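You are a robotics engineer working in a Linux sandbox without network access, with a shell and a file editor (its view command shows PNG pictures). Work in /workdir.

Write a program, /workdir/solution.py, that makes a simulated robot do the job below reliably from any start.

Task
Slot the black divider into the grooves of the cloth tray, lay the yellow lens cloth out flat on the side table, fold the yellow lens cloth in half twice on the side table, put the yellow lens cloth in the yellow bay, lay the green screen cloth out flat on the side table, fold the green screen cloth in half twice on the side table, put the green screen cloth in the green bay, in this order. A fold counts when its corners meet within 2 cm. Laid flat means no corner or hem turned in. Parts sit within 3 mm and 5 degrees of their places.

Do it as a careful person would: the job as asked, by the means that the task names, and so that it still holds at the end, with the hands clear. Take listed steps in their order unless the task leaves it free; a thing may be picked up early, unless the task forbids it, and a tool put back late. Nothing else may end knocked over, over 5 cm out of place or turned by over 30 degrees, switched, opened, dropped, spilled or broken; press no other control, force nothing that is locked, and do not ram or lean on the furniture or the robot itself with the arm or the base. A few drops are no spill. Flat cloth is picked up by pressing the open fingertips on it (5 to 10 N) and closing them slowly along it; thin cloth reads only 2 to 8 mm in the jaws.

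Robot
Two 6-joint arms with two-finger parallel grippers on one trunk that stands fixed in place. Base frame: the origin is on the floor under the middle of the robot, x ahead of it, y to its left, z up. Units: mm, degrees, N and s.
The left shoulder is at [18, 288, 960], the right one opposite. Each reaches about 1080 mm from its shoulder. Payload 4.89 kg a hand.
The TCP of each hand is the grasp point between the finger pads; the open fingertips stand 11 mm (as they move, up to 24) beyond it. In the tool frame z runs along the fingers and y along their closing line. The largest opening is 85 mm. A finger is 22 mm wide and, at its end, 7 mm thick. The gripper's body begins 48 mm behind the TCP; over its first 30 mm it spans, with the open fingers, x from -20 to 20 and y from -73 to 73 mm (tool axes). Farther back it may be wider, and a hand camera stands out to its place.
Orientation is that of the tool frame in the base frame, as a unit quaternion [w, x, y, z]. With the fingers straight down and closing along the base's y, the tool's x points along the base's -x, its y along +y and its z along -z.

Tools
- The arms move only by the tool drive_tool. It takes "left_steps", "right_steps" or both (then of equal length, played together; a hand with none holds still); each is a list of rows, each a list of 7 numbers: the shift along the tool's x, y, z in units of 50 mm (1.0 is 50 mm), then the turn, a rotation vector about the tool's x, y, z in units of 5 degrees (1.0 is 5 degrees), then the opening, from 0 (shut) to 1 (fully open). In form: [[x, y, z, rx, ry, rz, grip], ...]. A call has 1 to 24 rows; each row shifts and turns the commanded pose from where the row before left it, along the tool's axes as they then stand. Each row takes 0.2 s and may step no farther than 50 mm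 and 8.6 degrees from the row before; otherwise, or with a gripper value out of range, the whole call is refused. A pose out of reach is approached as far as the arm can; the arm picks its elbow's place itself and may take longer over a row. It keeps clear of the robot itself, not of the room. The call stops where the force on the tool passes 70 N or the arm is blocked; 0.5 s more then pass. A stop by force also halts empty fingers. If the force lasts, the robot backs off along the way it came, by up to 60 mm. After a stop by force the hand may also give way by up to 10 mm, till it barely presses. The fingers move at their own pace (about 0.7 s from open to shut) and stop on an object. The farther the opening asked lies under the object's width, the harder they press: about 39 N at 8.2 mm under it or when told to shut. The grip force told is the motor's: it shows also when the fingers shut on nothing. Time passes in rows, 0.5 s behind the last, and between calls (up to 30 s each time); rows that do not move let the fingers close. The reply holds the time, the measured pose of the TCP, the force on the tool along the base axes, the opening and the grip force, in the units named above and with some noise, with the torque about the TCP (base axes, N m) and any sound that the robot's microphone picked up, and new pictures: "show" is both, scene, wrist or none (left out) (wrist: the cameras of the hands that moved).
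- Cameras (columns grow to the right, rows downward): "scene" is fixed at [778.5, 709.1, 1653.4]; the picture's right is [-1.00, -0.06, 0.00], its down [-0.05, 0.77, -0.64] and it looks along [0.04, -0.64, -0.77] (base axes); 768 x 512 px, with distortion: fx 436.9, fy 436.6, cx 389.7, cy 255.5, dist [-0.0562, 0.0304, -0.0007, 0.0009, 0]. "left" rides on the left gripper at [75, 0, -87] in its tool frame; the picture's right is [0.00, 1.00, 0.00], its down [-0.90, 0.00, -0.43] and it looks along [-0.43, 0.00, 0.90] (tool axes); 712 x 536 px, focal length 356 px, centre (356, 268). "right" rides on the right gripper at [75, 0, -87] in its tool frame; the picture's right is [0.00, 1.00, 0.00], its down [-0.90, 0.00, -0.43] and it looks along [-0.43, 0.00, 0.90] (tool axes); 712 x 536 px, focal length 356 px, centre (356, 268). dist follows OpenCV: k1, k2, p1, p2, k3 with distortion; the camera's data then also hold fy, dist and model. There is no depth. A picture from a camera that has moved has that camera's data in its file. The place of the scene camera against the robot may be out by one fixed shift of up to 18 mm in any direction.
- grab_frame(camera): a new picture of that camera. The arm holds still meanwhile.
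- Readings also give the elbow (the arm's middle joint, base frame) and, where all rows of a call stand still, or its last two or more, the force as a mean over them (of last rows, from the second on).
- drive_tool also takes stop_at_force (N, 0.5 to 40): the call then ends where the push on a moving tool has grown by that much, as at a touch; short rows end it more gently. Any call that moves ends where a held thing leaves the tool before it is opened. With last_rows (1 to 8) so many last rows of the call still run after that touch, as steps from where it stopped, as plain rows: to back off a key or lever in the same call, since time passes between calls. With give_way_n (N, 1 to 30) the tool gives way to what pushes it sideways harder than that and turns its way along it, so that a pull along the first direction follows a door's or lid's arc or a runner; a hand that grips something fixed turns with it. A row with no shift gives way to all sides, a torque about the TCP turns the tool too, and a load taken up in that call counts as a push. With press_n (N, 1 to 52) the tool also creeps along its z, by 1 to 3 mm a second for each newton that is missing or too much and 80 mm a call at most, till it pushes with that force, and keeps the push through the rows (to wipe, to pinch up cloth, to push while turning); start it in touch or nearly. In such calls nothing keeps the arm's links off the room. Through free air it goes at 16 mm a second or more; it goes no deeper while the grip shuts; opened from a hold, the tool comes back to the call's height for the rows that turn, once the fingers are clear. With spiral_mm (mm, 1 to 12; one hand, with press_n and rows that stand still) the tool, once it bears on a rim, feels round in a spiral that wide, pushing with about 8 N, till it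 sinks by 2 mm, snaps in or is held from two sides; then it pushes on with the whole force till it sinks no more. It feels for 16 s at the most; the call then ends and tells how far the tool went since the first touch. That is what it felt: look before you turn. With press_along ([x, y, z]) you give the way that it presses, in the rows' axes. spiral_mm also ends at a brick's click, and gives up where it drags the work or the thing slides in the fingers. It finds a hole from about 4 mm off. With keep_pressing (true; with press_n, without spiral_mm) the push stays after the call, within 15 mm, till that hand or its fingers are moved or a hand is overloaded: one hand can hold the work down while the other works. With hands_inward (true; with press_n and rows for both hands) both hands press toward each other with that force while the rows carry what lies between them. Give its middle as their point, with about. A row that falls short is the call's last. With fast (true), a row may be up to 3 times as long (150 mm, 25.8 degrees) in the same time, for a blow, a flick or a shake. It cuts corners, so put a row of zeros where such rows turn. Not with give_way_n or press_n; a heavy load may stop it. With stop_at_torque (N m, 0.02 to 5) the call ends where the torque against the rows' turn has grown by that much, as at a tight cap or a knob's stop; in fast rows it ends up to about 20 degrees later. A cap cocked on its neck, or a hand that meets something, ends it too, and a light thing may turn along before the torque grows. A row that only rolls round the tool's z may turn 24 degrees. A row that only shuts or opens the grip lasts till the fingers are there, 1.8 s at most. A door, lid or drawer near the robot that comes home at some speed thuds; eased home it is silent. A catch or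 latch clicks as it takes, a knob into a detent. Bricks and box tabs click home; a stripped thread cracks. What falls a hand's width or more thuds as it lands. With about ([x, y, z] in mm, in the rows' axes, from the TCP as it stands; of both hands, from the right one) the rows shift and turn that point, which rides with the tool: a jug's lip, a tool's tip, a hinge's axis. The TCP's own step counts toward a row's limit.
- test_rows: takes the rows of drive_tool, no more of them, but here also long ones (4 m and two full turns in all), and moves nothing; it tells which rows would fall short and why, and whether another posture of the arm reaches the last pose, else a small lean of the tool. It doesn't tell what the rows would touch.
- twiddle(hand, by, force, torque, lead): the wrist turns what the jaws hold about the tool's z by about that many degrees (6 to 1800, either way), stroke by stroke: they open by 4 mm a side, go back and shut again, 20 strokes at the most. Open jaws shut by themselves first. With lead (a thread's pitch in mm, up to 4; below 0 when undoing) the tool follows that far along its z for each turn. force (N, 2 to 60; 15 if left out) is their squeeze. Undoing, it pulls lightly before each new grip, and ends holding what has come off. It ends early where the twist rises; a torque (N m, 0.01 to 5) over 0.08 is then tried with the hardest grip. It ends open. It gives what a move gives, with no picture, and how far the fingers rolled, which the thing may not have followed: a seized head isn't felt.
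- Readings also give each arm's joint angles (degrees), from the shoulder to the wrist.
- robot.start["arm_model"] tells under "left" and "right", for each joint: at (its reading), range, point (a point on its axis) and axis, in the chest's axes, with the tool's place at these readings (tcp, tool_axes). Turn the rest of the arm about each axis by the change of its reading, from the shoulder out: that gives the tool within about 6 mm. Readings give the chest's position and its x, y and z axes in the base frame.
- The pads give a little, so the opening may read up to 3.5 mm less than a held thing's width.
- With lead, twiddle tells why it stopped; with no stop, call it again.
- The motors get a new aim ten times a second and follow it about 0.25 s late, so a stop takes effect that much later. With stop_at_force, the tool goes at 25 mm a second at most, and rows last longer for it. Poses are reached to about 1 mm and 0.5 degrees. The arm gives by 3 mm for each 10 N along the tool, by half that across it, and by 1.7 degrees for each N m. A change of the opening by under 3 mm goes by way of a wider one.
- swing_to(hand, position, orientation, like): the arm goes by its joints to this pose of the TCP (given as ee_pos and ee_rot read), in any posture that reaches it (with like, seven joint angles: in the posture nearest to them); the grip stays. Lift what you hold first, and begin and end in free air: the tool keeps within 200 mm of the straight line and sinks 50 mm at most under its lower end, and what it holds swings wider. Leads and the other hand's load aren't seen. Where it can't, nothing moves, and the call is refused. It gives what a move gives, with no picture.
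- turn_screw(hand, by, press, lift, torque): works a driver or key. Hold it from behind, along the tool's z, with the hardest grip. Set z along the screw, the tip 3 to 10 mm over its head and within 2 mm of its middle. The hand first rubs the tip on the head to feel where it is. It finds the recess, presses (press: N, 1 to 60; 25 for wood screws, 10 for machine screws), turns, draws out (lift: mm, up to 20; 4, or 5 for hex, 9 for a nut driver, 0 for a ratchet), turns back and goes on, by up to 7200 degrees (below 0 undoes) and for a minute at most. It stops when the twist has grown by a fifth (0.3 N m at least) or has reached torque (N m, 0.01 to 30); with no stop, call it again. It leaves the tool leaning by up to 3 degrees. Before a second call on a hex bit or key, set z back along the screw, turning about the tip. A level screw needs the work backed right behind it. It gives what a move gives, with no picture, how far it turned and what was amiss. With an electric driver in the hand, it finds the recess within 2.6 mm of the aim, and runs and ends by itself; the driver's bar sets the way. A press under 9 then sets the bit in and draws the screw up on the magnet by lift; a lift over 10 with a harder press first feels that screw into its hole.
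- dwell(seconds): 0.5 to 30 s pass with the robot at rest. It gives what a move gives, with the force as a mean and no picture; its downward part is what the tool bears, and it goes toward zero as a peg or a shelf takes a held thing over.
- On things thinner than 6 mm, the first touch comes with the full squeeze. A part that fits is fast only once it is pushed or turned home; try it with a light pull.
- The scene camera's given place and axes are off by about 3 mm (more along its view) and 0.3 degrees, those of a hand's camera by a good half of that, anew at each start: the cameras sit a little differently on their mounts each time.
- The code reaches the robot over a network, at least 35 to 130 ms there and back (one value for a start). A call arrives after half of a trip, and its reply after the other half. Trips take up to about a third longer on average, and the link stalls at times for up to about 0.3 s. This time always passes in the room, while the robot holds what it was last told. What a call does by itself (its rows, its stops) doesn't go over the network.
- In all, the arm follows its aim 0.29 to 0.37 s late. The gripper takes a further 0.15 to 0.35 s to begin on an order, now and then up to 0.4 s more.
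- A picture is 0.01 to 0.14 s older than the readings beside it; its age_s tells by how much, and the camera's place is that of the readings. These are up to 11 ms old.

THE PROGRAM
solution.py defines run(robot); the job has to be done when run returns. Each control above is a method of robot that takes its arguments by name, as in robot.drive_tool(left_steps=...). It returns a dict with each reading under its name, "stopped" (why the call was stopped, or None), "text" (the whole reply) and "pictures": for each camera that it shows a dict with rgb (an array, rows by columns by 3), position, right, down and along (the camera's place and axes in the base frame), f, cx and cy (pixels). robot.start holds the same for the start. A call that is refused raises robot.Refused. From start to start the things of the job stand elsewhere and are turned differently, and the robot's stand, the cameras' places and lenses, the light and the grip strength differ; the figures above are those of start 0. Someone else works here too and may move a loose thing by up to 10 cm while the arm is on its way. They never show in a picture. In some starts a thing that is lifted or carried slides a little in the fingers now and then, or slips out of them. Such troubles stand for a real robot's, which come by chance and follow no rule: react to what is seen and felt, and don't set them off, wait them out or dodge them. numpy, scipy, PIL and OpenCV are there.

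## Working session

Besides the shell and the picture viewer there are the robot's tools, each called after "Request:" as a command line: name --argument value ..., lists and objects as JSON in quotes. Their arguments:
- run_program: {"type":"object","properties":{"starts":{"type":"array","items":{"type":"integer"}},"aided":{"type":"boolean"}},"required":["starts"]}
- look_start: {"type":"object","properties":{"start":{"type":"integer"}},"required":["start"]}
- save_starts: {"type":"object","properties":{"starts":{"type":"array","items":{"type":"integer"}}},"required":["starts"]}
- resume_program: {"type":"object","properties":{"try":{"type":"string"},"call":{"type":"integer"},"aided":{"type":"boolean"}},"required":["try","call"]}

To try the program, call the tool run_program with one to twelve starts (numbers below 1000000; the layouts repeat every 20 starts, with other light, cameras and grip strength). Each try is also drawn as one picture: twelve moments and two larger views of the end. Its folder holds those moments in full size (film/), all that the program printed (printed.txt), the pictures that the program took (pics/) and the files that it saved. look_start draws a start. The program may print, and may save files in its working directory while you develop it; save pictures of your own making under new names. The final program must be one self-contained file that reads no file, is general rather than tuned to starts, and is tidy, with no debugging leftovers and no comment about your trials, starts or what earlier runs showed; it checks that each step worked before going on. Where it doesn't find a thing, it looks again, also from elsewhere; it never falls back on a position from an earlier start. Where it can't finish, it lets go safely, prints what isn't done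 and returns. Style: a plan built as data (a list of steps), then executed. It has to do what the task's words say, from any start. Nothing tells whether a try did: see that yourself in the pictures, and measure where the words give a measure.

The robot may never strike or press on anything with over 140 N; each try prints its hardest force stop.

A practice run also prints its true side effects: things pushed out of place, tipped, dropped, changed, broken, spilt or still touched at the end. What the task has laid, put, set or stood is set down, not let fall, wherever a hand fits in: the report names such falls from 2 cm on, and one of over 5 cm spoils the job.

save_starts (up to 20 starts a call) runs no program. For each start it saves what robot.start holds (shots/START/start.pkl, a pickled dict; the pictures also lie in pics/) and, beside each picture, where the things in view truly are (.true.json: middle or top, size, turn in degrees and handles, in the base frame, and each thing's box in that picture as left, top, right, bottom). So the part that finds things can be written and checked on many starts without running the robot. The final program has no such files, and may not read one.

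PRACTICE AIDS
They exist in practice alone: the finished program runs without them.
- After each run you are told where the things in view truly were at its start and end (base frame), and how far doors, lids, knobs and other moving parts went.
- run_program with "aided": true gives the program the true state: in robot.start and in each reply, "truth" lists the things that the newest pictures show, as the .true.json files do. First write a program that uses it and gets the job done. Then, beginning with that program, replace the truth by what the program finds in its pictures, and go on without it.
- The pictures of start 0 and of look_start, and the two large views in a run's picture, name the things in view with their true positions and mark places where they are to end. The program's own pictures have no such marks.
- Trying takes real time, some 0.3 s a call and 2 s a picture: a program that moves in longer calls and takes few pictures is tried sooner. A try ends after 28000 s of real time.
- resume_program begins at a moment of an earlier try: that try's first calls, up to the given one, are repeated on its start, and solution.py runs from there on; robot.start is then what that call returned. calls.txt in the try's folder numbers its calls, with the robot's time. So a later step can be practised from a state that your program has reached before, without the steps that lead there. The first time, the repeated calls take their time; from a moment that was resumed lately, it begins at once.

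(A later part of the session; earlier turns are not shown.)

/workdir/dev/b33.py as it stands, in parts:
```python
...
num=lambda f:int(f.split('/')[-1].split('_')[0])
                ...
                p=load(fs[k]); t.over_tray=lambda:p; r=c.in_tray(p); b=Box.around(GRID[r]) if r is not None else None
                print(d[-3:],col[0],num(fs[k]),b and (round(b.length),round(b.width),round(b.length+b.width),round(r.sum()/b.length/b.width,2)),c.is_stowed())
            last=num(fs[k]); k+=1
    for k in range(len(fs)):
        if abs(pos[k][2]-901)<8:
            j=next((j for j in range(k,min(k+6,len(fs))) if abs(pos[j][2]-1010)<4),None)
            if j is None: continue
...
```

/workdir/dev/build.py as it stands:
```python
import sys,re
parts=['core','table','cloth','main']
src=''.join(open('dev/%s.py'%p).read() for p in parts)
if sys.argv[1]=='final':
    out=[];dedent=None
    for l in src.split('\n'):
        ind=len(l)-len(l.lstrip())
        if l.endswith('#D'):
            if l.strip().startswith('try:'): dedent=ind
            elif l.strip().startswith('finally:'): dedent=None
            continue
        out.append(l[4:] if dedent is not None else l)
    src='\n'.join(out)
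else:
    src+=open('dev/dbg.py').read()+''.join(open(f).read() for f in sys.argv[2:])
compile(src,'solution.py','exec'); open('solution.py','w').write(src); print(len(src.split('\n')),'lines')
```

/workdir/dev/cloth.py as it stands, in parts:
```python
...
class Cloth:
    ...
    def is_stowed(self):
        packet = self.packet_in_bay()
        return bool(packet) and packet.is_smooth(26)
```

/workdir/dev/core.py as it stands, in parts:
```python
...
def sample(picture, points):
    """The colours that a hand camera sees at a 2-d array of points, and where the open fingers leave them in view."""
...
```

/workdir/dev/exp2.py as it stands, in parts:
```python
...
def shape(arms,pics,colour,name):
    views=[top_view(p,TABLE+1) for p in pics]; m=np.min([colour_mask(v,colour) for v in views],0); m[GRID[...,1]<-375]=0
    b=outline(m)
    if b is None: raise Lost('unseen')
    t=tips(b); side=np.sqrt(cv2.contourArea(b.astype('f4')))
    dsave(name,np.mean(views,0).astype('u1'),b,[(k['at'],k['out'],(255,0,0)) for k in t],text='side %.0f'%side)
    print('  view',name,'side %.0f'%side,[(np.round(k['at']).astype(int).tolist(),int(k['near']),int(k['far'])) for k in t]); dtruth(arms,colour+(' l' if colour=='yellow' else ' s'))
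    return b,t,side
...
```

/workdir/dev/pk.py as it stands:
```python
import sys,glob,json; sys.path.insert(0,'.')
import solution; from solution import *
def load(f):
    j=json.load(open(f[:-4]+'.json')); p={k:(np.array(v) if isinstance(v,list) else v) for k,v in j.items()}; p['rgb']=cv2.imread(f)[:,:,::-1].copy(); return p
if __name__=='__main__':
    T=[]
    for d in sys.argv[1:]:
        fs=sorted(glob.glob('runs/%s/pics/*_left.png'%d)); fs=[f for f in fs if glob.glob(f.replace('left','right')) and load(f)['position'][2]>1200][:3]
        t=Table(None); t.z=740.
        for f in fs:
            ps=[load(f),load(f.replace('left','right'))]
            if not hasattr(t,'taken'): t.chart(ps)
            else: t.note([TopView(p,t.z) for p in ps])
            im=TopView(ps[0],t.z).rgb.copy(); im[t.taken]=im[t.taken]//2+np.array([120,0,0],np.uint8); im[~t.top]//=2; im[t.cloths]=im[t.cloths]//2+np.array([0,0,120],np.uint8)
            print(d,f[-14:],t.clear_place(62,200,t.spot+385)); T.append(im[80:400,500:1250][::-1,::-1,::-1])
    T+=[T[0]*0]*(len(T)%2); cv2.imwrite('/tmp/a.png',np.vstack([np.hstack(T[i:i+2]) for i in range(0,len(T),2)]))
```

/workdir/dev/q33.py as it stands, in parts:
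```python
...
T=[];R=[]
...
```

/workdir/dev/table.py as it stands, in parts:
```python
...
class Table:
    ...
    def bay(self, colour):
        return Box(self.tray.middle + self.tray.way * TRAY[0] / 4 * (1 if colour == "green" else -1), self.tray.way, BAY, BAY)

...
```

Request:
run_program --starts '[892,893,894,895,896,897,898,899,900,901,902,903]' --aided false

```text
start 892: the program crashed; ended at 825 s after 330 calls; force stops 0; side effects: lens cloth is still touched; picture: runs/034_start892/film.png
truly, at the start (base frame, mm): black divider middle [698.0, -210.0, 767.0], turned -109.0 degrees; yellow lens cloth middle [875.0, 17.0, 759.0]; side table top [860.0, -35.0, 740.0], turned 0.0 degrees; yellow bay top [734.0, -455.0, 744.0], turned -90.0 degrees; green screen cloth middle [827.0, -300.0, 757.0]; green bay top [905.0, -455.0, 744.0], turned -90.0 degrees; divider stand middle [699.0, -209.0, 747.0], turned -109.0 degrees; cloth tray middle [820.0, -455.0, 760.0], turned -90.0 degrees
truly, at the end (base frame, mm): black divider middle [821.0, -459.0, 767.0], turned -90.0 degrees; yellow lens cloth middle [684.0, -115.0, 747.0]; side table top [860.0, -35.0, 740.0], turned 0.0 degrees; yellow bay top [735.0, -458.0, 744.0], turned -90.0 degrees; green screen cloth middle [839.0, -298.0, 756.0]; green bay top [906.0, -458.0, 744.0], turned -90.0 degrees; divider stand middle [649.0, 323.0, 747.0], turned -90.0 degrees; new carbon filter middle [985.0, -136.0, 745.0], turned 19.0 degrees; cloth tray middle [820.0, -458.0, 760.0], turned -90.0 degrees; microfibre cloth middle [861.0, 271.0, 743.0]
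Done after 14 s: find the table and the tray.
Done after 81 s: slot the divider into the tray.
Done after 100 s: slide the divider's stand out of the way.
Setback: the pinch missed the cloth.
Setback: the grip was lost.
Done after 294 s: lay the yellow cloth out flat.
Done after 337 s: fold the yellow cloth in half.
fold 2 gap 4.9 344
Done after 358 s: fold the yellow cloth in half again.
Setback: not all layers are in the jaws.
Done after 498 s: lay the yellow cloth out flat.
Done after 540 s: fold the yellow cloth in half.
fold 2 gap 5.0 549
Done after 768 s: lay the yellow cloth out flat.
Done after 812 s: fold the yellow cloth in half.
fold 2 gap 5.0 820
Traceback (most recent call last):
  File "solution.py", line 1520, in run
    left = carry_out(job, table, TIME_LIMIT)
  File "solution.py", line 1504, in carry_out
    guarded(steps[index].act)
    ~~~~~~~^^^^^^^^^^^^^^^^^^
  File "solution.py", line 1493, in guarded
    return call()
  File "solution.py", line 1342, in fold_across
    self.set_down({hand: -grip.out}, OPENING + 6, 45)
    ~~~~~~~~~~~~~^^^^^^^^^^^^^^^^^^^^^^^^^^^^^^^^^^^^
  File "solution.py", line 1082, in set_down
    self.work_jaws(outs, 0.0, stroke, 6)
    ~~~~~~~~~~~~~~^^^^^^^^^^^^^^^^^^^^^^
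  File "solution.py", line 1055, in work_jaws
    self.arms.drive(rows, press_n=press)
    ~~~~~~~~~~~~~~~^^^^^^^^^^^^^^^^^^^^^
  File "solution.py", line 1529, in _d
    if _t.time() - _T0 > CUT: raise RuntimeError("cut off by the test's wall-clock limit")
                              ^^^^^^^^^^^^^^^^^^^^^^^^^^^^^^^^^^^^^^^^^^^^^^^^^^^^^^^^^^^^
RuntimeError: cut off by the test's wall-clock limit

start 893: the program crashed; ended at 812 s after 321 calls; force stops 0; side effects: lens cloth is still touched; picture: runs/034_start893/film.png
truly, at the start (base frame, mm): black divider middle [673.0, -210.0, 767.0], turned -77.0 degrees; yellow lens cloth middle [875.0, 17.0, 759.0]; side table top [860.0, -35.0, 740.0], turned 0.0 degrees; yellow bay top [734.0, -455.0, 744.0], turned -90.0 degrees; green screen cloth middle [827.0, -300.0, 757.0]; green bay top [905.0, -455.0, 744.0], turned -90.0 degrees; divider stand middle [672.0, -209.0, 747.0], turned -77.0 degrees; cloth tray middle [820.0, -455.0, 760.0], turned -90.0 degrees; microfibre cloth middle [861.0, 271.0, 743.0]
truly, at the end (base frame, mm): black divider middle [820.0, -457.0, 767.0], turned -90.0 degrees; yellow lens cloth middle [690.0, -24.0, 926.0]; side table top [860.0, -35.0, 740.0], turned 0.0 degrees; yellow bay top [734.0, -456.0, 744.0], turned -90.0 degrees; green screen cloth middle [837.0, -299.0, 756.0]; green bay top [905.0, -456.0, 744.0], turned -90.0 degrees; divider stand middle [643.0, 324.0, 747.0], turned -90.0 degrees; microfibre cloth middle [861.0, 271.0, 743.0]; new carbon filter middle [982.0, -136.0, 745.0], turned 20.0 degrees; cloth tray middle [820.0, -456.0, 760.0], turned -90.0 degrees
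Done after 14 s: find the table and the tray.
Done after 81 s: slot the divider into the tray.
Done after 100 s: slide the divider's stand out of the way.
Setback: the grip was lost.
Done after 628 s: lay the yellow cloth out flat.
Done after 670 s: fold the yellow cloth in half.
fold 2 gap 4.0 678
Traceback (most recent call last):
  File "solution.py", line 1520, in run
    left = carry_out(job, table, TIME_LIMIT)
  File "solution.py", line 1504, in carry_out
    guarded(steps[index].act)
    ~~~~~~~^^^^^^^^^^^^^^^^^^
  File "solution.py", line 1493, in guarded
    return call()
  File "solution.py", line 1278, in lay_out
    self.open_up(view, folds == 2)
    ~~~~~~~~~~~~^^^^^^^^^^^^^^^^^^
  File "solution.py", line 1202, in open_up
    self.lay_down()
    ~~~~~~~~~~~~~^^
  File "solution.py", line 1179, in lay_down
    self.drape(width, yaws, CLOTH, 4, 45)
    ~~~~~~~~~~^^^^^^^^^^^^^^^^^^^^^^^^^^^
  File "solution.py", line 1163, in drape
    self.arms.move(*(self.both(ahead, height, width, {h: yaws[h] + SIDE[h] * turn * share for h in HANDS})
    ~~~~~~~~~~~~~~^^^^^^^^^^^^^^^^^^^^^^^^^^^^^^^^^^^^^^^^^^^^^^^^^^^^^^^^^^^^^^^^^^^^^^^^^^^^^^^^^^^^^^^^
  File "solution.py", line 217, in move
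    reply, played = self.drive({h: r + [[0.0] * 6 + r[-1][6:]] * rest for h, r in rows.items()}, **options)
                    ~~~~~~~~~~^^^^^^^^^^^^^^^^^^^^^^^^^^^^^^^^^^^^^^^^^^^^^^^^^^^^^^^^^^^^^^^^^^^^^^^^^^^^^
  File "solution.py", line 1529, in _d
    if _t.time() - _T0 > CUT: raise RuntimeError("cut off by the test's wall-clock limit")
                              ^^^^^^^^^^^^^^^^^^^^^^^^^^^^^^^^^^^^^^^^^^^^^^^^^^^^^^^^^^^^
RuntimeError: cut off by the test's wall-clock limit

start 894: the program crashed; ended at 758 s after 295 calls; force stops 0; side effects: lens cloth is still touched; picture: runs/034_start894/film.png
truly, at the start (base frame, mm): black divider middle [721.0, -204.0, 767.0], turned -102.0 degrees; yellow lens cloth middle [875.0, 17.0, 759.0]; side table top [860.0, -35.0, 740.0], turned 0.0 degrees; yellow bay top [734.0, -455.0, 744.0], turned -90.0 degrees; green screen cloth middle [827.0, -300.0, 757.0]; green bay top [905.0, -455.0, 744.0], turned -90.0 degrees; divider stand middle [722.0, -203.0, 747.0], turned -102.0 degrees
truly, at the end (base frame, mm): black divider middle [819.0, -459.0, 767.0], turned -90.0 degrees; yellow lens cloth middle [838.0, -66.0, 746.0]; side table top [860.0, -35.0, 740.0], turned 0.0 degrees; yellow bay top [734.0, -458.0, 744.0], turned -90.0 degrees; green screen cloth middle [847.0, -301.0, 756.0]; green bay top [905.0, -459.0, 744.0], turned -90.0 degrees; new carbon filter middle [981.0, -136.0, 745.0], turned 20.0 degrees; microfibre cloth middle [861.0, 271.0, 743.0]; divider stand middle [644.0, 163.0, 747.0], turned -89.0 degrees; cloth tray middle [819.0, -459.0, 760.0], turned -90.0 degrees
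Done after 14 s: find the table and the tray.
Done after 80 s: slot the divider into the tray.
Done after 98 s: slide the divider's stand out of the way.
Setback: the grip was lost.
Done after 672 s: lay the yellow cloth out flat.
Traceback (most recent call last):
  File "solution.py", line 1520, in run
    left = carry_out(job, table, TIME_LIMIT)
  File "solution.py", line 1504, in carry_out
    guarded(steps[index].act)
    ~~~~~~~^^^^^^^^^^^^^^^^^^
  File "solution.py", line 1493, in guarded
    return call()
  File "solution.py", line 1278, in lay_out
    self.open_up(view, folds == 2)
    ~~~~~~~~~~~~^^^^^^^^^^^^^^^^^^
  File "solution.py", line 1210, in open_up
    table.let_go({holder: np.zeros(2)})
    ~~~~~~~~~~~~^^^^^^^^^^^^^^^^^^^^^^^
  File "solution.py", line 517, in let_go
    arms.fingers({h: min(arms.gap(h) + wider, FULL_GAP) for h in sweeps})
    ~~~~~~~~~~~~^^^^^^^^^^^^^^^^^^^^^^^^^^^^^^^^^^^^^^^^^^^^^^^^^^^^^^^^^
  File "solution.py", line 238, in fingers
    return self.drive({h: [[0.0] * 6 + [float(g) / FULL_GAP] for g in np.atleast_1d(gap)] for h, gap in gaps.items()}, **options)[0]
           ~~~~~~~~~~^^^^^^^^^^^^^^^^^^^^^^^^^^^^^^^^^^^^^^^^^^^^^^^^^^^^^^^^^^^^^^^^^^^^^^^^^^^^^^^^^^^^^^^^^^^^^^^^^^^^^^^^^^^^
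  File "solution.py", line 1529, in _d
    if _t.time() - _T0 > CUT: raise RuntimeError("cut off by the test's wall-clock limit")
                              ^^^^^^^^^^^^^^^^^^^^^^^^^^^^^^^^^^^^^^^^^^^^^^^^^^^^^^^^^^^^
RuntimeError: cut off by the test's wall-clock limit

start 895: the program crashed; ended at 803 s after 313 calls; force stops 0; side effects: lens cloth is still touched; picture: runs/034_start895/film.png
truly, at the start (base frame, mm): black divider middle [736.0, -168.0, 767.0], turned -88.0 degrees; yellow lens cloth middle [875.0, 17.0, 759.0]; side table top [860.0, -35.0, 740.0], turned 0.0 degrees; yellow bay top [734.0, -455.0, 744.0], turned -90.0 degrees; green screen cloth middle [827.0, -300.0, 757.0]; green bay top [905.0, -455.0, 744.0], turned -90.0 degrees; divider stand middle [736.0, -167.0, 747.0], turned -88.0 degrees
truly, at the end (base frame, mm): black divider middle [820.0, -458.0, 767.0], turned -90.0 degrees; yellow lens cloth middle [692.0, -48.0, 920.0]; side table top [860.0, -35.0, 740.0], turned 0.0 degrees; yellow bay top [735.0, -458.0, 744.0], turned -90.0 degrees; green screen cloth middle [840.0, -301.0, 756.0]; green bay top [906.0, -458.0, 744.0], turned -90.0 degrees; new carbon filter middle [982.0, -136.0, 745.0], turned 20.0 degrees; divider stand middle [645.0, 326.0, 747.0], turned -90.0 degrees; microfibre cloth middle [861.0, 271.0, 743.0]; cloth tray middle [820.0, -458.0, 760.0], turned -90.0 degrees
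Done after 14 s: find the table and the tray.
Done after 83 s: slot the divider into the tray.
Done after 103 s: slide the divider's stand out of the way.
Done after 169 s: lay the yellow cloth out flat.
Done after 213 s: fold the yellow cloth in half.
fold 2 gap 5.3 221
Done after 342 s: lay the yellow cloth out flat.
Traceback (most recent call last):
  File "solution.py", line 1520, in run
    left = carry_out(job, table, TIME_LIMIT)
  File "solution.py", line 1504, in carry_out
    guarded(steps[index].act)
    ~~~~~~~^^^^^^^^^^^^^^^^^^
  File "solution.py", line 1493, in guarded
    return call()
  File "solution.py", line 1278, in lay_out
    self.open_up(view, folds == 2)
    ~~~~~~~~~~~~^^^^^^^^^^^^^^^^^^
  File "solution.py", line 1202, in open_up
    self.lay_down()
    ~~~~~~~~~~~~~^^
  File "solution.py", line 1176, in lay_down
    width = self.stretch(yaws, 160)
  File "solution.py", line 1157, in stretch
    arms.move(self.both(80, CLOTH + 4, 1.35 * CLOTH, yaws), step=2.5, stop_at_force=1.5, holding=HANDS)
    ~~~~~~~~~^^^^^^^^^^^^^^^^^^^^^^^^^^^^^^^^^^^^^^^^^^^^^^^^^^^^^^^^^^^^^^^^^^^^^^^^^^^^^^^^^^^^^^^^^^
  File "solution.py", line 217, in move
    reply, played = self.drive({h: r + [[0.0] * 6 + r[-1][6:]] * rest for h, r in rows.items()}, **options)
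                    ~~~~~~~~~~^^^^^^^^^^^^^^^^^^^^^^^^^^^^^^^^^^^^^^^^^^^^^^^^^^^^^^^^^^^^^^^^^^^^^^^^^^^^^
  File "solution.py", line 1529, in _d
    if _t.time() - _T0 > CUT: raise RuntimeError("cut off by the test's wall-clock limit")
                              ^^^^^^^^^^^^^^^^^^^^^^^^^^^^^^^^^^^^^^^^^^^^^^^^^^^^^^^^^^^^
RuntimeError: cut off by the test's wall-clock limit

start 896: the program ran to its end; ended at 777 s after 302 calls; force stops 0; side effects: none; picture: runs/034_start896/film.png
truly, at the start (base frame, mm): black divider middle [733.0, -211.0, 767.0], turned -91.0 degrees; yellow lens cloth middle [875.0, 17.0, 759.0]; side table top [860.0, -35.0, 740.0], turned 0.0 degrees; yellow bay top [734.0, -455.0, 744.0], turned -90.0 degrees; green screen cloth middle [828.0, -299.0, 757.0]; green bay top [905.0, -455.0, 744.0], turned -90.0 degrees; divider stand middle [733.0, -210.0, 747.0], turned -91.0 degrees; cloth tray middle [820.0, -455.0, 760.0], turned -90.0 degrees
truly, at the end (base frame, mm): black divider middle [819.0, -457.0, 767.0], turned -90.0 degrees; yellow lens cloth middle [748.0, -455.0, 750.0]; side table top [860.0, -35.0, 740.0], turned 0.0 degrees; yellow bay top [734.0, -456.0, 744.0], turned -90.0 degrees; green screen cloth middle [914.0, -461.0, 749.0]; green bay top [905.0, -457.0, 744.0], turned -90.0 degrees; cloth tray middle [820.0, -456.0, 760.0], turned -90.0 degrees; divider stand middle [728.0, -212.0, 747.0], turned -91.0 degrees; microfibre cloth middle [861.0, 271.0, 743.0]
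Done after 14 s: find the table and the tray.
Done after 82 s: slot the divider into the tray.
Done after 103 s: slide the divider's stand out of the way.
Setback: the grip was lost.
Done after 370 s: lay the yellow cloth out flat.
Done after 414 s: fold the yellow cloth in half.
fold 2 gap 3.2 422
Done after 437 s: fold the yellow cloth in half again.
Done after 498 s: put the yellow cloth in the yellow bay.
Done after 610 s: lay the green cloth out flat.
Done after 654 s: fold the green cloth in half.
fold 2 gap 10.2 662
Done after 676 s: fold the green cloth in half again.
Done after 752 s: put the green cloth in the green bay.
Done after 774 s: slide the divider's stand back.
Done after 777 s: take the hands clear.
All steps are done and checked.

start 897: the program crashed; ended at 900 s after 353 calls; force stops 0; side effects: screen cloth is still touched; picture: runs/034_start897/film.png
truly, at the start (base frame, mm): black divider middle [648.0, -209.0, 767.0], turned -90.0 degrees; yellow lens cloth middle [875.0, 17.0, 759.0]; side table top [860.0, -35.0, 740.0], turned 0.0 degrees; yellow bay top [734.0, -455.0, 744.0], turned -90.0 degrees; green screen cloth middle [827.0, -300.0, 757.0]; green bay top [905.0, -455.0, 744.0], turned -90.0 degrees; cloth tray middle [820.0, -455.0, 760.0], turned -90.0 degrees; divider stand middle [647.0, -208.0, 747.0], turned -90.0 degrees
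truly, at the end (base frame, mm): black divider middle [820.0, -458.0, 767.0], turned -90.0 degrees; yellow lens cloth middle [746.0, -462.0, 750.0]; yellow bay top [735.0, -457.0, 744.0], turned -90.0 degrees; green screen cloth middle [1022.0, -356.0, 890.0]; green bay top [906.0, -457.0, 744.0], turned -90.0 degrees; divider stand middle [648.0, 323.0, 747.0], turned -90.0 degrees; cloth tray middle [820.0, -457.0, 760.0], turned -90.0 degrees; new carbon filter middle [981.0, -136.0, 745.0], turned 20.0 degrees; microfibre cloth middle [861.0, 271.0, 743.0]
Done after 14 s: find the table and the tray.
Done after 82 s: slot the divider into the tray.
Done after 117 s: slide the divider's stand out of the way.
Setback: the pinch missed the cloth.
Setback: the cloth hangs bunched.
Done after 224 s: lay the yellow cloth out flat.
Done after 268 s: fold the yellow cloth in half.
fold 2 gap 2.7 276
Done after 300 s: fold the yellow cloth in half again.
Done after 361 s: put the yellow cloth in the yellow bay.
Done after 450 s: lay the green cloth out flat.
Setback: the pinch missed the cloth.
Done after 487 s: lay the green cloth out flat.
Setback: the grip was lost.
Done after 627 s: lay the green cloth out flat.
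Done after 795 s: lay the green cloth out flat.
Done after 839 s: fold the green cloth in half.
fold 2 gap 8.6 847
Done after 861 s: fold the green cloth in half again.
Traceback (most recent call last):
  File "solution.py", line 1520, in run
    left = carry_out(job, table, TIME_LIMIT)
  File "solution.py", line 1504, in carry_out
    guarded(steps[index].act)
    ~~~~~~~^^^^^^^^^^^^^^^^^^
  File "solution.py", line 1493, in guarded
    return call()
  File "solution.py", line 1424, in stow
    self.lay_in_bay()
    ~~~~~~~~~~~~~~~^^
  File "solution.py", line 1411, in lay_in_bay
    arms.move(over(-108, 100), over(-41, 66), over(33, FLOOR + 12), step=12, holding=[hand])
    ~~~~~~~~~^^^^^^^^^^^^^^^^^^^^^^^^^^^^^^^^^^^^^^^^^^^^^^^^^^^^^^^^^^^^^^^^^^^^^^^^^^^^^^^
  File "solution.py", line 217, in move
    reply, played = self.drive({h: r + [[0.0] * 6 + r[-1][6:]] * rest for h, r in rows.items()}, **options)
                    ~~~~~~~~~~^^^^^^^^^^^^^^^^^^^^^^^^^^^^^^^^^^^^^^^^^^^^^^^^^^^^^^^^^^^^^^^^^^^^^^^^^^^^^
  File "solution.py", line 1529, in _d
    if _t.time() - _T0 > CUT: raise RuntimeError("cut off by the test's wall-clock limit")
                              ^^^^^^^^^^^^^^^^^^^^^^^^^^^^^^^^^^^^^^^^^^^^^^^^^^^^^^^^^^^^
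RuntimeError: cut off by the test's wall-clock limit

start 898: the program crashed; ended at 815 s after 310 calls; force stops 0; side effects: screen cloth is still touched; picture: runs/034_start898/film.png
truly, at the start (base frame, mm): black divider middle [698.0, -186.0, 767.0], turned -77.0 degrees; yellow lens cloth middle [875.0, 17.0, 759.0]; side table top [860.0, -35.0, 740.0], turned 0.0 degrees; yellow bay top [734.0, -455.0, 744.0], turned -90.0 degrees; green screen cloth middle [827.0, -300.0, 757.0]; green bay top [905.0, -455.0, 744.0], turned -90.0 degrees; divider stand middle [698.0, -184.0, 747.0], turned -77.0 degrees
truly, at the end (base frame, mm): black divider middle [820.0, -459.0, 767.0], turned -90.0 degrees; yellow lens cloth middle [741.0, -465.0, 749.0]; side table top [860.0, -35.0, 740.0], turned 0.0 degrees; yellow bay top [735.0, -459.0, 744.0], turned -90.0 degrees; green screen cloth middle [780.0, -95.0, 743.0]; green bay top [906.0, -458.0, 744.0], turned -90.0 degrees; new carbon filter middle [983.0, -135.0, 745.0], turned 19.0 degrees; cloth tray middle [820.0, -459.0, 760.0], turned -90.0 degrees; microfibre cloth middle [861.0, 271.0, 743.0]; divider stand middle [650.0, 323.0, 747.0], turned -90.0 degrees
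Done after 14 s: find the table and the tray.
Done after 82 s: slot the divider into the tray.
Done after 102 s: slide the divider's stand out of the way.
Done after 235 s: lay the yellow cloth out flat.
Done after 278 s: fold the yellow cloth in half.
fold 2 gap 6.3 286
Done after 300 s: fold the yellow cloth in half again.
Done after 356 s: put the yellow cloth in the yellow bay.
Traceback (most recent call last):
  File "solution.py", line 1520, in run
    left = carry_out(job, table, TIME_LIMIT)
  File "solution.py", line 1504, in carry_out
    guarded(steps[index].act)
    ~~~~~~~^^^^^^^^^^^^^^^^^^
  File "solution.py", line 1493, in guarded
    return call()
  File "solution.py", line 1271, in lay_out
    self.grasp(grips)
    ~~~~~~~~~~^^^^^^^
  File "solution.py", line 1068, in grasp
    if not self.pinch(grips, *how):
           ~~~~~~~~~~^^^^^^^^^^^^^
  File "solution.py", line 1064, in pinch
    arms.move({h: arms.shifted(h, 20 * UP) for h in grips}, step=8)
    ~~~~~~~~~^^^^^^^^^^^^^^^^^^^^^^^^^^^^^^^^^^^^^^^^^^^^^^^^^^^^^^
  File "solution.py", line 217, in move
    reply, played = self.drive({h: r + [[0.0] * 6 + r[-1][6:]] * rest for h, r in rows.items()}, **options)
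                    ~~~~~~~~~~^^^^^^^^^^^^^^^^^^^^^^^^^^^^^^^^^^^^^^^^^^^^^^^^^^^^^^^^^^^^^^^^^^^^^^^^^^^^^
  File "solution.py", line 1529, in _d
    if _t.time() - _T0 > CUT: raise RuntimeError("cut off by the test's wall-clock limit")
                              ^^^^^^^^^^^^^^^^^^^^^^^^^^^^^^^^^^^^^^^^^^^^^^^^^^^^^^^^^^^^
RuntimeError: cut off by the test's wall-clock limit

start 899: the program crashed; ended at 875 s after 348 calls; force stops 0; side effects: screen cloth is still touched; picture: runs/034_start899/film.png
truly, at the start (base frame, mm): black divider middle [662.0, -204.0, 767.0], turned -100.0 degrees; yellow lens cloth middle [875.0, 17.0, 759.0]; side table top [860.0, -35.0, 740.0], turned 0.0 degrees; yellow bay top [734.0, -455.0, 744.0], turned -90.0 degrees; green screen cloth middle [827.0, -300.0, 757.0]; green bay top [905.0, -455.0, 744.0], turned -90.0 degrees; cloth tray middle [820.0, -455.0, 760.0], turned -90.0 degrees; divider stand middle [663.0, -203.0, 747.0], turned -100.0 degrees
truly, at the end (base frame, mm): black divider middle [820.0, -459.0, 767.0], turned -90.0 degrees; yellow lens cloth middle [744.0, -463.0, 753.0]; side table top [860.0, -35.0, 740.0], turned 0.0 degrees; yellow bay top [734.0, -458.0, 744.0], turned -90.0 degrees; green screen cloth middle [804.0, -70.0, 747.0]; green bay top [905.0, -459.0, 744.0], turned -90.0 degrees; new carbon filter middle [981.0, -136.0, 745.0], turned 20.0 degrees; microfibre cloth middle [861.0, 271.0, 743.0]; divider stand middle [647.0, 319.0, 747.0], turned -89.0 degrees; cloth tray middle [820.0, -458.0, 760.0], turned -90.0 degrees
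Done after 14 s: find the table and the tray.
Done after 81 s: slot the divider into the tray.
Done after 99 s: slide the divider's stand out of the way.
Setback: the pinch missed the cloth.
Done after 220 s: lay the yellow cloth out flat.
Done after 262 s: fold the yellow cloth in half.
fold 2 gap 7.2 270
Done after 284 s: fold the yellow cloth in half again.
Setback: the pinch missed the cloth.
Setback: the pinch missed the cloth.
Setback: the pinch missed the cloth.
Done after 554 s: lay the yellow cloth out flat.
Done after 705 s: lay the yellow cloth out flat.
Done after 748 s: fold the yellow cloth in half.
fold 2 gap 6.0 756
Done after 770 s: fold the yellow cloth in half again.
Done after 822 s: put the yellow cloth in the yellow bay.
Traceback (most recent call last):
  File "solution.py", line 1520, in run
    left = carry_out(job, table, TIME_LIMIT)
  File "solution.py", line 1504, in carry_out
    guarded(steps[index].act)
    ~~~~~~~^^^^^^^^^^^^^^^^^^
  File "solution.py", line 1493, in guarded
    return call()
  File "solution.py", line 1278, in lay_out
    self.open_up(view, folds == 2)
    ~~~~~~~~~~~~^^^^^^^^^^^^^^^^^^
  File "solution.py", line 1201, in open_up
    if self.pinch({hand: corner.grip(yaw)}, opening):
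       ~~~~~~~~~~^^^^^^^^^^^^^^^^^^^^^^^^^^^^^^^^^^^
  File "solution.py", line 1062, in pinch
    arms.move({**{h: poses[h][0] for h in grips}, **idle}, {h: poses[h][1] for h in grips}, gaps=dict.fromkeys(grips, opening))
    ~~~~~~~~~^^^^^^^^^^^^^^^^^^^^^^^^^^^^^^^^^^^^^^^^^^^^^^^^^^^^^^^^^^^^^^^^^^^^^^^^^^^^^^^^^^^^^^^^^^^^^^^^^^^^^^^^^^^^^^^^^^
  File "solution.py", line 217, in move
    reply, played = self.drive({h: r + [[0.0] * 6 + r[-1][6:]] * rest for h, r in rows.items()}, **options)
                    ~~~~~~~~~~^^^^^^^^^^^^^^^^^^^^^^^^^^^^^^^^^^^^^^^^^^^^^^^^^^^^^^^^^^^^^^^^^^^^^^^^^^^^^
  File "solution.py", line 1529, in _d
    if _t.time() - _T0 > CUT: raise RuntimeError("cut off by the test's wall-clock limit")
                              ^^^^^^^^^^^^^^^^^^^^^^^^^^^^^^^^^^^^^^^^^^^^^^^^^^^^^^^^^^^^
RuntimeError: cut off by the test's wall-clock limit

start 900: the program crashed; ended at 833 s after 342 calls; force stops 0; side effects: lens cloth is still touched; picture: runs/034_start900/film.png
truly, at the start (base frame, mm): black divider middle [698.0, -177.0, 767.0], turned -90.0 degrees; yellow lens cloth middle [875.0, 17.0, 759.0]; side table top [860.0, -35.0, 740.0], turned 0.0 degrees; yellow bay top [734.0, -455.0, 744.0], turned -90.0 degrees; green screen cloth middle [827.0, -300.0, 757.0]; green bay top [905.0, -455.0, 744.0], turned -90.0 degrees; divider stand middle [698.0, -176.0, 747.0], turned -90.0 degrees; microfibre cloth middle [861.0, 271.0, 743.0]; cloth tray middle [820.0, -455.0, 760.0], turned -90.0 degrees
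truly, at the end (base frame, mm): black divider middle [820.0, -459.0, 767.0], turned -90.0 degrees; yellow lens cloth middle [813.0, -35.0, 745.0]; side table top [860.0, -35.0, 740.0], turned 0.0 degrees; yellow bay top [735.0, -459.0, 744.0], turned -90.0 degrees; green screen cloth middle [843.0, -297.0, 756.0]; green bay top [906.0, -459.0, 744.0], turned -90.0 degrees; new carbon filter middle [981.0, -136.0, 745.0], turned 20.0 degrees; microfibre cloth middle [861.0, 271.0, 743.0]; divider stand middle [649.0, 320.0, 747.0], turned -90.0 degrees; cloth tray middle [820.0, -459.0, 760.0], turned -90.0 degrees
Done after 14 s: find the table and the tray.
Done after 79 s: slot the divider into the tray.
Done after 97 s: slide the divider's stand out of the way.
Setback: the pinch missed the cloth.
Done after 224 s: lay the yellow cloth out flat.
Done after 267 s: fold the yellow cloth in half.
fold 2 gap 3.4 275
Done after 547 s: lay the yellow cloth out flat.
Setback: a corner is barely held.
Done after 597 s: lay the yellow cloth out flat.
Setback: a corner is barely held.
Done after 699 s: lay the yellow cloth out flat.
Done after 742 s: fold the yellow cloth in half.
fold 2 gap 4.4 750
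Traceback (most recent call last):
  File "solution.py", line 1520, in run
    left = carry_out(job, table, TIME_LIMIT)
  File "solution.py", line 1504, in carry_out
    guarded(steps[index].act)
    ~~~~~~~^^^^^^^^^^^^^^^^^^
  File "solution.py", line 1493, in guarded
    return call()
  File "solution.py", line 1278, in lay_out
    self.open_up(view, folds == 2)
    ~~~~~~~~~~~~^^^^^^^^^^^^^^^^^^
  File "solution.py", line 1201, in open_up
    if self.pinch({hand: corner.grip(yaw)}, opening):
       ~~~~~~~~~~^^^^^^^^^^^^^^^^^^^^^^^^^^^^^^^^^^^
  File "solution.py", line 1062, in pinch
    arms.move({**{h: poses[h][0] for h in grips}, **idle}, {h: poses[h][1] for h in grips}, gaps=dict.fromkeys(grips, opening))
    ~~~~~~~~~^^^^^^^^^^^^^^^^^^^^^^^^^^^^^^^^^^^^^^^^^^^^^^^^^^^^^^^^^^^^^^^^^^^^^^^^^^^^^^^^^^^^^^^^^^^^^^^^^^^^^^^^^^^^^^^^^^
  File "solution.py", line 217, in move
    reply, played = self.drive({h: r + [[0.0] * 6 + r[-1][6:]] * rest for h, r in rows.items()}, **options)
                    ~~~~~~~~~~^^^^^^^^^^^^^^^^^^^^^^^^^^^^^^^^^^^^^^^^^^^^^^^^^^^^^^^^^^^^^^^^^^^^^^^^^^^^^
  File "solution.py", line 1529, in _d
    if _t.time() - _T0 > CUT: raise RuntimeError("cut off by the test's wall-clock limit")
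                              ^^^^^^^^^^^^^^^^^^^^^^^^^^^^^^^^^^^^^^^^^^^^^^^^^^^^^^^^^^^^
RuntimeError: cut off by the test's wall-clock limit

start 901: the program crashed; ended at 842 s after 319 calls; force stops 0; side effects: screen cloth is still touched; picture: runs/034_start901/film.png
truly, at the start (base frame, mm): black divider middle [661.0, -270.0, 767.0], turned -90.0 degrees; yellow lens cloth middle [875.0, 17.0, 759.0]; side table top [860.0, -35.0, 740.0], turned 0.0 degrees; yellow bay top [734.0, -455.0, 744.0], turned -90.0 degrees; green screen cloth middle [827.0, -300.0, 757.0]; green bay top [905.0, -455.0, 744.0], turned -90.0 degrees; divider stand middle [661.0, -269.0, 747.0], turned -90.0 degrees; cloth tray middle [820.0, -455.0, 760.0], turned -90.0 degrees
truly, at the end (base frame, mm): black divider middle [819.0, -458.0, 767.0], turned -90.0 degrees; yellow lens cloth middle [737.0, -463.0, 757.0]; side table top [860.0, -35.0, 740.0], turned 0.0 degrees; yellow bay top [734.0, -457.0, 744.0], turned -90.0 degrees; green screen cloth middle [664.0, -150.0, 915.0]; green bay top [905.0, -457.0, 744.0], turned -90.0 degrees; divider stand middle [644.0, 318.0, 747.0], turned -89.0 degrees; microfibre cloth middle [861.0, 271.0, 743.0]; new carbon filter middle [981.0, -136.0, 745.0], turned 20.0 degrees; cloth tray middle [820.0, -457.0, 760.0], turned -90.0 degrees
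Done after 14 s: find the table and the tray.
Done after 81 s: slot the divider into the tray.
Done after 101 s: slide the divider's stand out of the way.
Setback: the pinch missed the cloth.
Setback: the cloth hangs bunched.
Done after 230 s: lay the yellow cloth out flat.
Done after 273 s: fold the yellow cloth in half.
fold 2 gap 6.4 281
Done after 295 s: fold the yellow cloth in half again.
Done after 527 s: lay the yellow cloth out flat.
Done after 570 s: fold the yellow cloth in half.
fold 2 gap 7.5 578
Done after 592 s: fold the yellow cloth in half again.
Done after 661 s: put the yellow cloth in the yellow bay.
Done after 744 s: lay the green cloth out flat.
Done after 787 s: fold the green cloth in half.
fold 2 gap 6.5 795
Done after 809 s: fold the green cloth in half again.
Traceback (most recent call last):
  File "solution.py", line 1520, in run
    left = carry_out(job, table, TIME_LIMIT)
  File "solution.py", line 1504, in carry_out
    guarded(steps[index].act)
    ~~~~~~~^^^^^^^^^^^^^^^^^^
  File "solution.py", line 1493, in guarded
    return call()
  File "solution.py", line 1424, in stow
    self.lay_in_bay()
    ~~~~~~~~~~~~~~~^^
  File "solution.py", line 1410, in lay_in_bay
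    arms.move(over(-148, 190), step=30, rest=1, holding=[hand])
    ~~~~~~~~~^^^^^^^^^^^^^^^^^^^^^^^^^^^^^^^^^^^^^^^^^^^^^^^^^^
  File "solution.py", line 217, in move
    reply, played = self.drive({h: r + [[0.0] * 6 + r[-1][6:]] * rest for h, r in rows.items()}, **options)
                    ~~~~~~~~~~^^^^^^^^^^^^^^^^^^^^^^^^^^^^^^^^^^^^^^^^^^^^^^^^^^^^^^^^^^^^^^^^^^^^^^^^^^^^^
  File "solution.py", line 1529, in _d
    if _t.time() - _T0 > CUT: raise RuntimeError("cut off by the test's wall-clock limit")
                              ^^^^^^^^^^^^^^^^^^^^^^^^^^^^^^^^^^^^^^^^^^^^^^^^^^^^^^^^^^^^
RuntimeError: cut off by the test's wall-clock limit

start 902: the program ran to its end; ended at 694 s after 260 calls; force stops 0; side effects: none; picture: runs/034_start902/film.png
truly, at the start (base frame, mm): black divider middle [659.0, -268.0, 767.0], turned -87.0 degrees; yellow lens cloth middle [875.0, 17.0, 759.0]; side table top [860.0, -35.0, 740.0], turned 0.0 degrees; yellow bay top [734.0, -455.0, 744.0], turned -90.0 degrees; green screen cloth middle [827.0, -300.0, 757.0]; green bay top [905.0, -455.0, 744.0], turned -90.0 degrees; cloth tray middle [820.0, -455.0, 760.0], turned -90.0 degrees; divider stand middle [659.0, -267.0, 747.0], turned -87.0 degrees; microfibre cloth middle [861.0, 271.0, 743.0]
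truly, at the end (base frame, mm): black divider middle [820.0, -459.0, 767.0], turned -90.0 degrees; yellow lens cloth middle [749.0, -452.0, 752.0]; side table top [860.0, -35.0, 740.0], turned 0.0 degrees; yellow bay top [734.0, -458.0, 744.0], turned -90.0 degrees; green screen cloth middle [899.0, -475.0, 749.0]; green bay top [905.0, -458.0, 744.0], turned -90.0 degrees; divider stand middle [658.0, -265.0, 747.0], turned -87.0 degrees; cloth tray middle [820.0, -458.0, 760.0], turned -90.0 degrees; microfibre cloth middle [861.0, 271.0, 743.0]
Done after 14 s: find the table and the tray.
Done after 83 s: slot the divider into the tray.
Done after 103 s: slide the divider's stand out of the way.
Setback: the grip was lost.
Done after 282 s: lay the yellow cloth out flat.
Done after 325 s: fold the yellow cloth in half.
fold 2 gap 3.1 333
Done after 348 s: fold the yellow cloth in half again.
Done after 409 s: put the yellow cloth in the yellow bay.
Done after 539 s: lay the green cloth out flat.
Done after 583 s: fold the green cloth in half.
fold 2 gap 5.3 591
Done after 605 s: fold the green cloth in half again.
Done after 668 s: put the green cloth in the green bay.
Done after 690 s: slide the divider's stand back.
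Done after 694 s: take the hands clear.
All steps are done and checked.

start 903: the program crashed; ended at 845 s after 329 calls; force stops 0; side effects: screen cloth is still touched; picture: runs/034_start903/film.png
truly, at the start (base frame, mm): black divider middle [667.0, -257.0, 767.0], turned -94.0 degrees; yellow lens cloth middle [875.0, 17.0, 759.0]; side table top [860.0, -35.0, 740.0], turned 0.0 degrees; yellow bay top [734.0, -455.0, 744.0], turned -90.0 degrees; green screen cloth middle [827.0, -300.0, 757.0]; green bay top [905.0, -455.0, 744.0], turned -90.0 degrees; divider stand middle [667.0, -256.0, 747.0], turned -94.0 degrees
truly, at the end (base frame, mm): black divider middle [820.0, -458.0, 767.0], turned -90.0 degrees; yellow lens cloth middle [726.0, -479.0, 749.0]; side table top [860.0, -35.0, 740.0], turned 0.0 degrees; yellow bay top [735.0, -458.0, 744.0], turned -90.0 degrees; green screen cloth middle [758.0, -68.0, 742.0]; green bay top [906.0, -458.0, 744.0], turned -90.0 degrees; new carbon filter middle [981.0, -136.0, 745.0], turned 20.0 degrees; microfibre cloth middle [861.0, 271.0, 743.0]; cloth tray middle [820.0, -458.0, 760.0], turned -90.0 degrees; divider stand middle [643.0, 321.0, 747.0], turned -90.0 degrees
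Done after 14 s: find the table and the tray.
Done after 81 s: slot the divider into the tray.
Done after 101 s: slide the divider's stand out of the way.
Done after 202 s: lay the yellow cloth out flat.
Done after 286 s: lay the yellow cloth out flat.
Done after 329 s: fold the yellow cloth in half.
fold 2 gap 6.3 337
Done after 351 s: fold the yellow cloth in half again.
Done after 417 s: put the yellow cloth in the yellow bay.
Setback: the grip was lost.
Done after 682 s: lay the green cloth out flat.
Done after 838 s: lay the green cloth out flat.
Traceback (most recent call last):
  File "solution.py", line 1520, in run
    left = carry_out(job, table, TIME_LIMIT)
  File "solution.py", line 1504, in carry_out
    guarded(steps[index].act)
    ~~~~~~~^^^^^^^^^^^^^^^^^^
  File "solution.py", line 1493, in guarded
    return call()
  File "solution.py", line 1310, in fold_toward
    self.grasp(self.corner_grips(view, (2, 1)), opening)
    ~~~~~~~~~~^^^^^^^^^^^^^^^^^^^^^^^^^^^^^^^^^^^^^^^^^^
  File "solution.py", line 1068, in grasp
    if not self.pinch(grips, *how):
           ~~~~~~~~~~^^^^^^^^^^^^^
  File "solution.py", line 1064, in pinch
    arms.move({h: arms.shifted(h, 20 * UP) for h in grips}, step=8)
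    ~~~~~~~~~^^^^^^^^^^^^^^^^^^^^^^^^^^^^^^^^^^^^^^^^^^^^^^^^^^^^^^
  File "solution.py", line 217, in move
    reply, played = self.drive({h: r + [[0.0] * 6 + r[-1][6:]] * rest for h, r in rows.items()}, **options)
                    ~~~~~~~~~~^^^^^^^^^^^^^^^^^^^^^^^^^^^^^^^^^^^^^^^^^^^^^^^^^^^^^^^^^^^^^^^^^^^^^^^^^^^^^
  File "solution.py", line 1529, in _d
    if _t.time() - _T0 > CUT: raise RuntimeError("cut off by the test's wall-clock limit")
                              ^^^^^^^^^^^^^^^^^^^^^^^^^^^^^^^^^^^^^^^^^^^^^^^^^^^^^^^^^^^^
RuntimeError: cut off by the test's wall-clock limit
```

```bash
cd /workdir; python dev/build.py final; python dev/q33.py 034 | sed 's/\. / /g; s/\.\]/]/g'
python - <<'E'
s=open('/workdir/dev/b33.py').read()
s=s.replace("""c.is_stowed())
""","""c.is_stowed())
                sx=np.arange(-96,96,.55); m=t.bay(col).middle; P=np.stack(np.meshgrid(m[0]-sx,m[1]-sx,indexing='ij'),-1)
                im=sample(p,np.dstack([P,np.full(P.shape[:2],750.)]))[0].astype(np.float32); im=im+1.2*(im-cv2.GaussianBlur(im,(0,0),8)); im=(255*np.clip(im/255,0,1)**0.8).astype(np.uint8)[:,:,::-1].copy()
                cv2.putText(im,'%s/%d %s'%(d[-3:],num(fs[k]),c.is_stowed()),(2,14),0,.5,(0,0,255),2); cv2.line(im,(5,344),(41,344),(0,0,255),3); T.append(im); K.append((fs[k],col,c.bare))
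""").replace("H=[]","H=[];T=[];K=[]")
s+="""pickle.dump(K,open('/tmp/b%s.pkl'%batch,'wb'))
for n in range(0,len(T),20):
    U=T[n:n+20]; U+=[U[0]*0]*(-len(U)%5); cv2.imwrite('/tmp/b%d.png'%(n//20),np.vstack([np.hstack(U[i:i+5]) for i in range(0,len(U),5)]))
"""
open('/workdir/dev/b33.py','w').write(s)
E
python dev/b33.py 034
```

```text
1524 lines
892 y 183 0 ok stow half [120 249 121 241] q [123 120 125 122] tips [2 2 3 7] reach [123, 122, 122] hreach [248, 247, 252] sm 1 1 3
892 y 270 0 --      half [124 250 124 244] q [128 111 120 132] tips [1 2 3 7] reach [128, 129, 118] hreach [250, 248, 258] sm 1 1 6
892 y 275 1 --      half [124 250 124 244] q [126 120 121 128] tips [-0 -2  0  2] reach [127, 127, 123] hreach [250, 248, 258] sm 1 1 5
892 y 281 2 --      half [124 250 124 244] q [127 120 119 127] tips [ 2 -5  3  2] reach [127, 126, 124] hreach [250, 248, 258] sm 1 1 5
893 y 319 0 --      half [122 254 121 242] q [129 120 123 121] tips [-13 -44  -4 -39] reach [125, 122, 130] hreach [248, 253, 258] sm 0 0 10
893 y 324 1 --      half [122 254 121 242] q [130 133 125 122] tips [-17 -68 -17 -73] reach [126, 130, 133] hreach [248, 253, 258] sm 0 1 10
895 y 123 0 --      half [126 252 122 248] q [120 122 123 126] tips [ 1  2 -4 -1] reach [127, 126, 125] hreach [251, 252, 261] sm 1 1 3
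895 y 129 1 --      half [126 252 122 248] q [121 123 124 125] tips [ 0 -1 -5 -5] reach [126, 125, 126] hreach [251, 252, 261] sm 1 1 3
895 y 134 2 --      half [126 252 122 248] q [120 123 124 125] tips [ 0 -3 -6 -8] reach [126, 124, 126] hreach [251, 252, 261] sm 1 1 4
896 y 213 0 ok stow half [126 246 120 246] q [123 121 123 120] tips [ 1  2 -1  6] reach [121, 121, 122] hreach [248, 247, 250] sm 1 1 2
896 g 312 0 ok stow half [121 247 124 246] q [121 119 121 122] tips [ 0  1  1 -1] reach [122, 122, 122] hreach [248, 247, 257] sm 1 1 3
897 y 156 0 --      half [122 250 119 244] q [118 119 124 121] tips [ 1  7 -3  8] reach [122, 121, 122] hreach [247, 250, 251] sm 0 0 2
897 y 162 1 ok stow half [122 250 119 244] q [119 122 123 121] tips [ 2  5 -3  7] reach [122, 124, 123] hreach [247, 250, 251] sm 1 1 2
897 g 392 0 ok stow half [119 245 119 244] q [119 117 123 122] tips [-1  3 -0  1] reach [123, 121, 119] hreach [249, 245, 248] sm 1 1 2
898 y 154 0 ok stow half [119 243 125 248] q [119 119 120 122] tips [-0 -4 -1 -4] reach [122, 122, 121] hreach [249, 246, 252] sm 1 1 3
899 y 149 0 ok      half [123 248 122 247] q [123 120 120 124] tips [-3  0 -4 -5] reach [124, 123, 124] hreach [250, 248, 256] sm 1 1 4
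899 y 359 0 ok stow half [125 245 116 235] q [125 119 122 121] tips [-2 -1  0  0] reach [122, 121, 123] hreach [245, 246, 251] sm 1 1 5
900 y 152 0 --      half [120 246 121 246] q [117 117 123 134] tips [ 9 -5  8 -0] reach [133, 130, 125] hreach [248, 246, 250] sm 0 0 4
900 y 158 1 --      half [120 246 121 246] q [118 117 122 132] tips [ 12 -19  11  -7] reach [132, 128, 124] hreach [248, 246, 250] sm 0 0 3
900 y 164 2 --      half [120 246 121 246] q [116 127 125 138] tips [ 12 -35  -1 -27] reach [137, 135, 133] hreach [248, 246, 250] sm 0 0 9
900 y 362 0 --      half [120 249 121 244] q [121 120 124 124] tips [ 2 -3 -0  2] reach [124, 124, 122] hreach [247, 247, 255] sm 1 1 4
900 y 368 1 --      half [120 249 121 244] q [122 121 124 125] tips [  2 -10   0  -7] reach [125, 124, 123] hreach [247, 247, 255] sm 1 1 3
900 y 373 2 --      half [120 249 121 244] q [118 131 125 130] tips [  5 -31  -5 -28] reach [133, 132, 131] hreach [247, 247, 255] sm 1 1 7
901 y 154 0 ok stow half [121 249 119 243] q [119 120 121 123] tips [-1 -1 -3  2] reach [123, 123, 121] hreach [247, 247, 255] sm 1 1 3
901 y 272 0 ok stow half [124 246 124 246] q [127 121 121 122] tips [-3  8  1  2] reach [123, 122, 125] hreach [249, 247, 256] sm 1 1 4
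901 g 358 0 ok stow half [126 249 113 237] q [123 121 126 119] tips [  4  -7  -3 -10] reach [121, 121, 125] hreach [243, 247, 252] sm 1 1 4
902 y 173 0 ok stow half [121 247 118 244] q [125 120 121 119] tips [  4 -11   0  -3] reach [120, 120, 123] hreach [246, 247, 250] sm 1 1 7
902 g 273 0 ok stow half [121 247 117 241] q [119 118 122 123] tips [ 2 -1 -0  8] reach [123, 121, 120] hreach [250, 246, 250] sm 1 1 3
903 y 180 0 ok stow half [123 251 123 244] q [121 121 120 121] tips [ 2 -1 -1  5] reach [123, 122, 123] hreach [249, 249, 257] sm 1 1 3
29
892 y 205 None False
   half rejected 894 328 [121. 239. 130. 240.] [2. 0. 3. 4.] 6 True
   half rejected 895 191 [131. 247. 113. 254.] [5. 2. 3. 4.] 10 True
896 y 238 (143, 128, 271, np.float64(0.88)) True
896 g 337 (140, 126, 266, np.float64(0.87)) True
896 g 342 (142, 128, 270, np.float64(0.82)) True
897 y 182 (140, 124, 264, np.float64(0.85)) True
897 y 188 (142, 127, 269, np.float64(0.85)) True
   half rejected 897 316 [118. 244. 120. 240.] [1. 8. 0. 1.] 12 False
898 y 175 (128, 124, 252, np.float64(0.89)) True
899 y 176 (145, 144, 289, np.float64(0.8)) False
899 y 378 (141, 136, 277, np.float64(0.83)) True
   half rejected 899 289 [117. 228. 121. 275.] [42.  1. 34. 19.] 30 False
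901 y 175 (146, 145, 291, np.float64(0.87)) False
901 y 297 (145, 137, 282, np.float64(0.87)) True
902 y 193 (137, 132, 269, np.float64(0.83)) True
902 g 293 (136, 122, 257, np.float64(0.88)) True
902 g 298 (130, 120, 250, np.float64(0.91)) True
903 y 201 (135, 125, 260, np.float64(0.87)) True
903 y 206 (130, 123, 252, np.float64(0.89)) True
   half rejected 903 131 [122. 249. 133. 247.] [ 2.  1.  2. 15.] 13 True
   half rejected 903 332 [116. 241. 133. 241.] [5. 8. 1. 8.] 10 False
26 [121.04692087 247.18043725 120.64319822 244.19560635]
```

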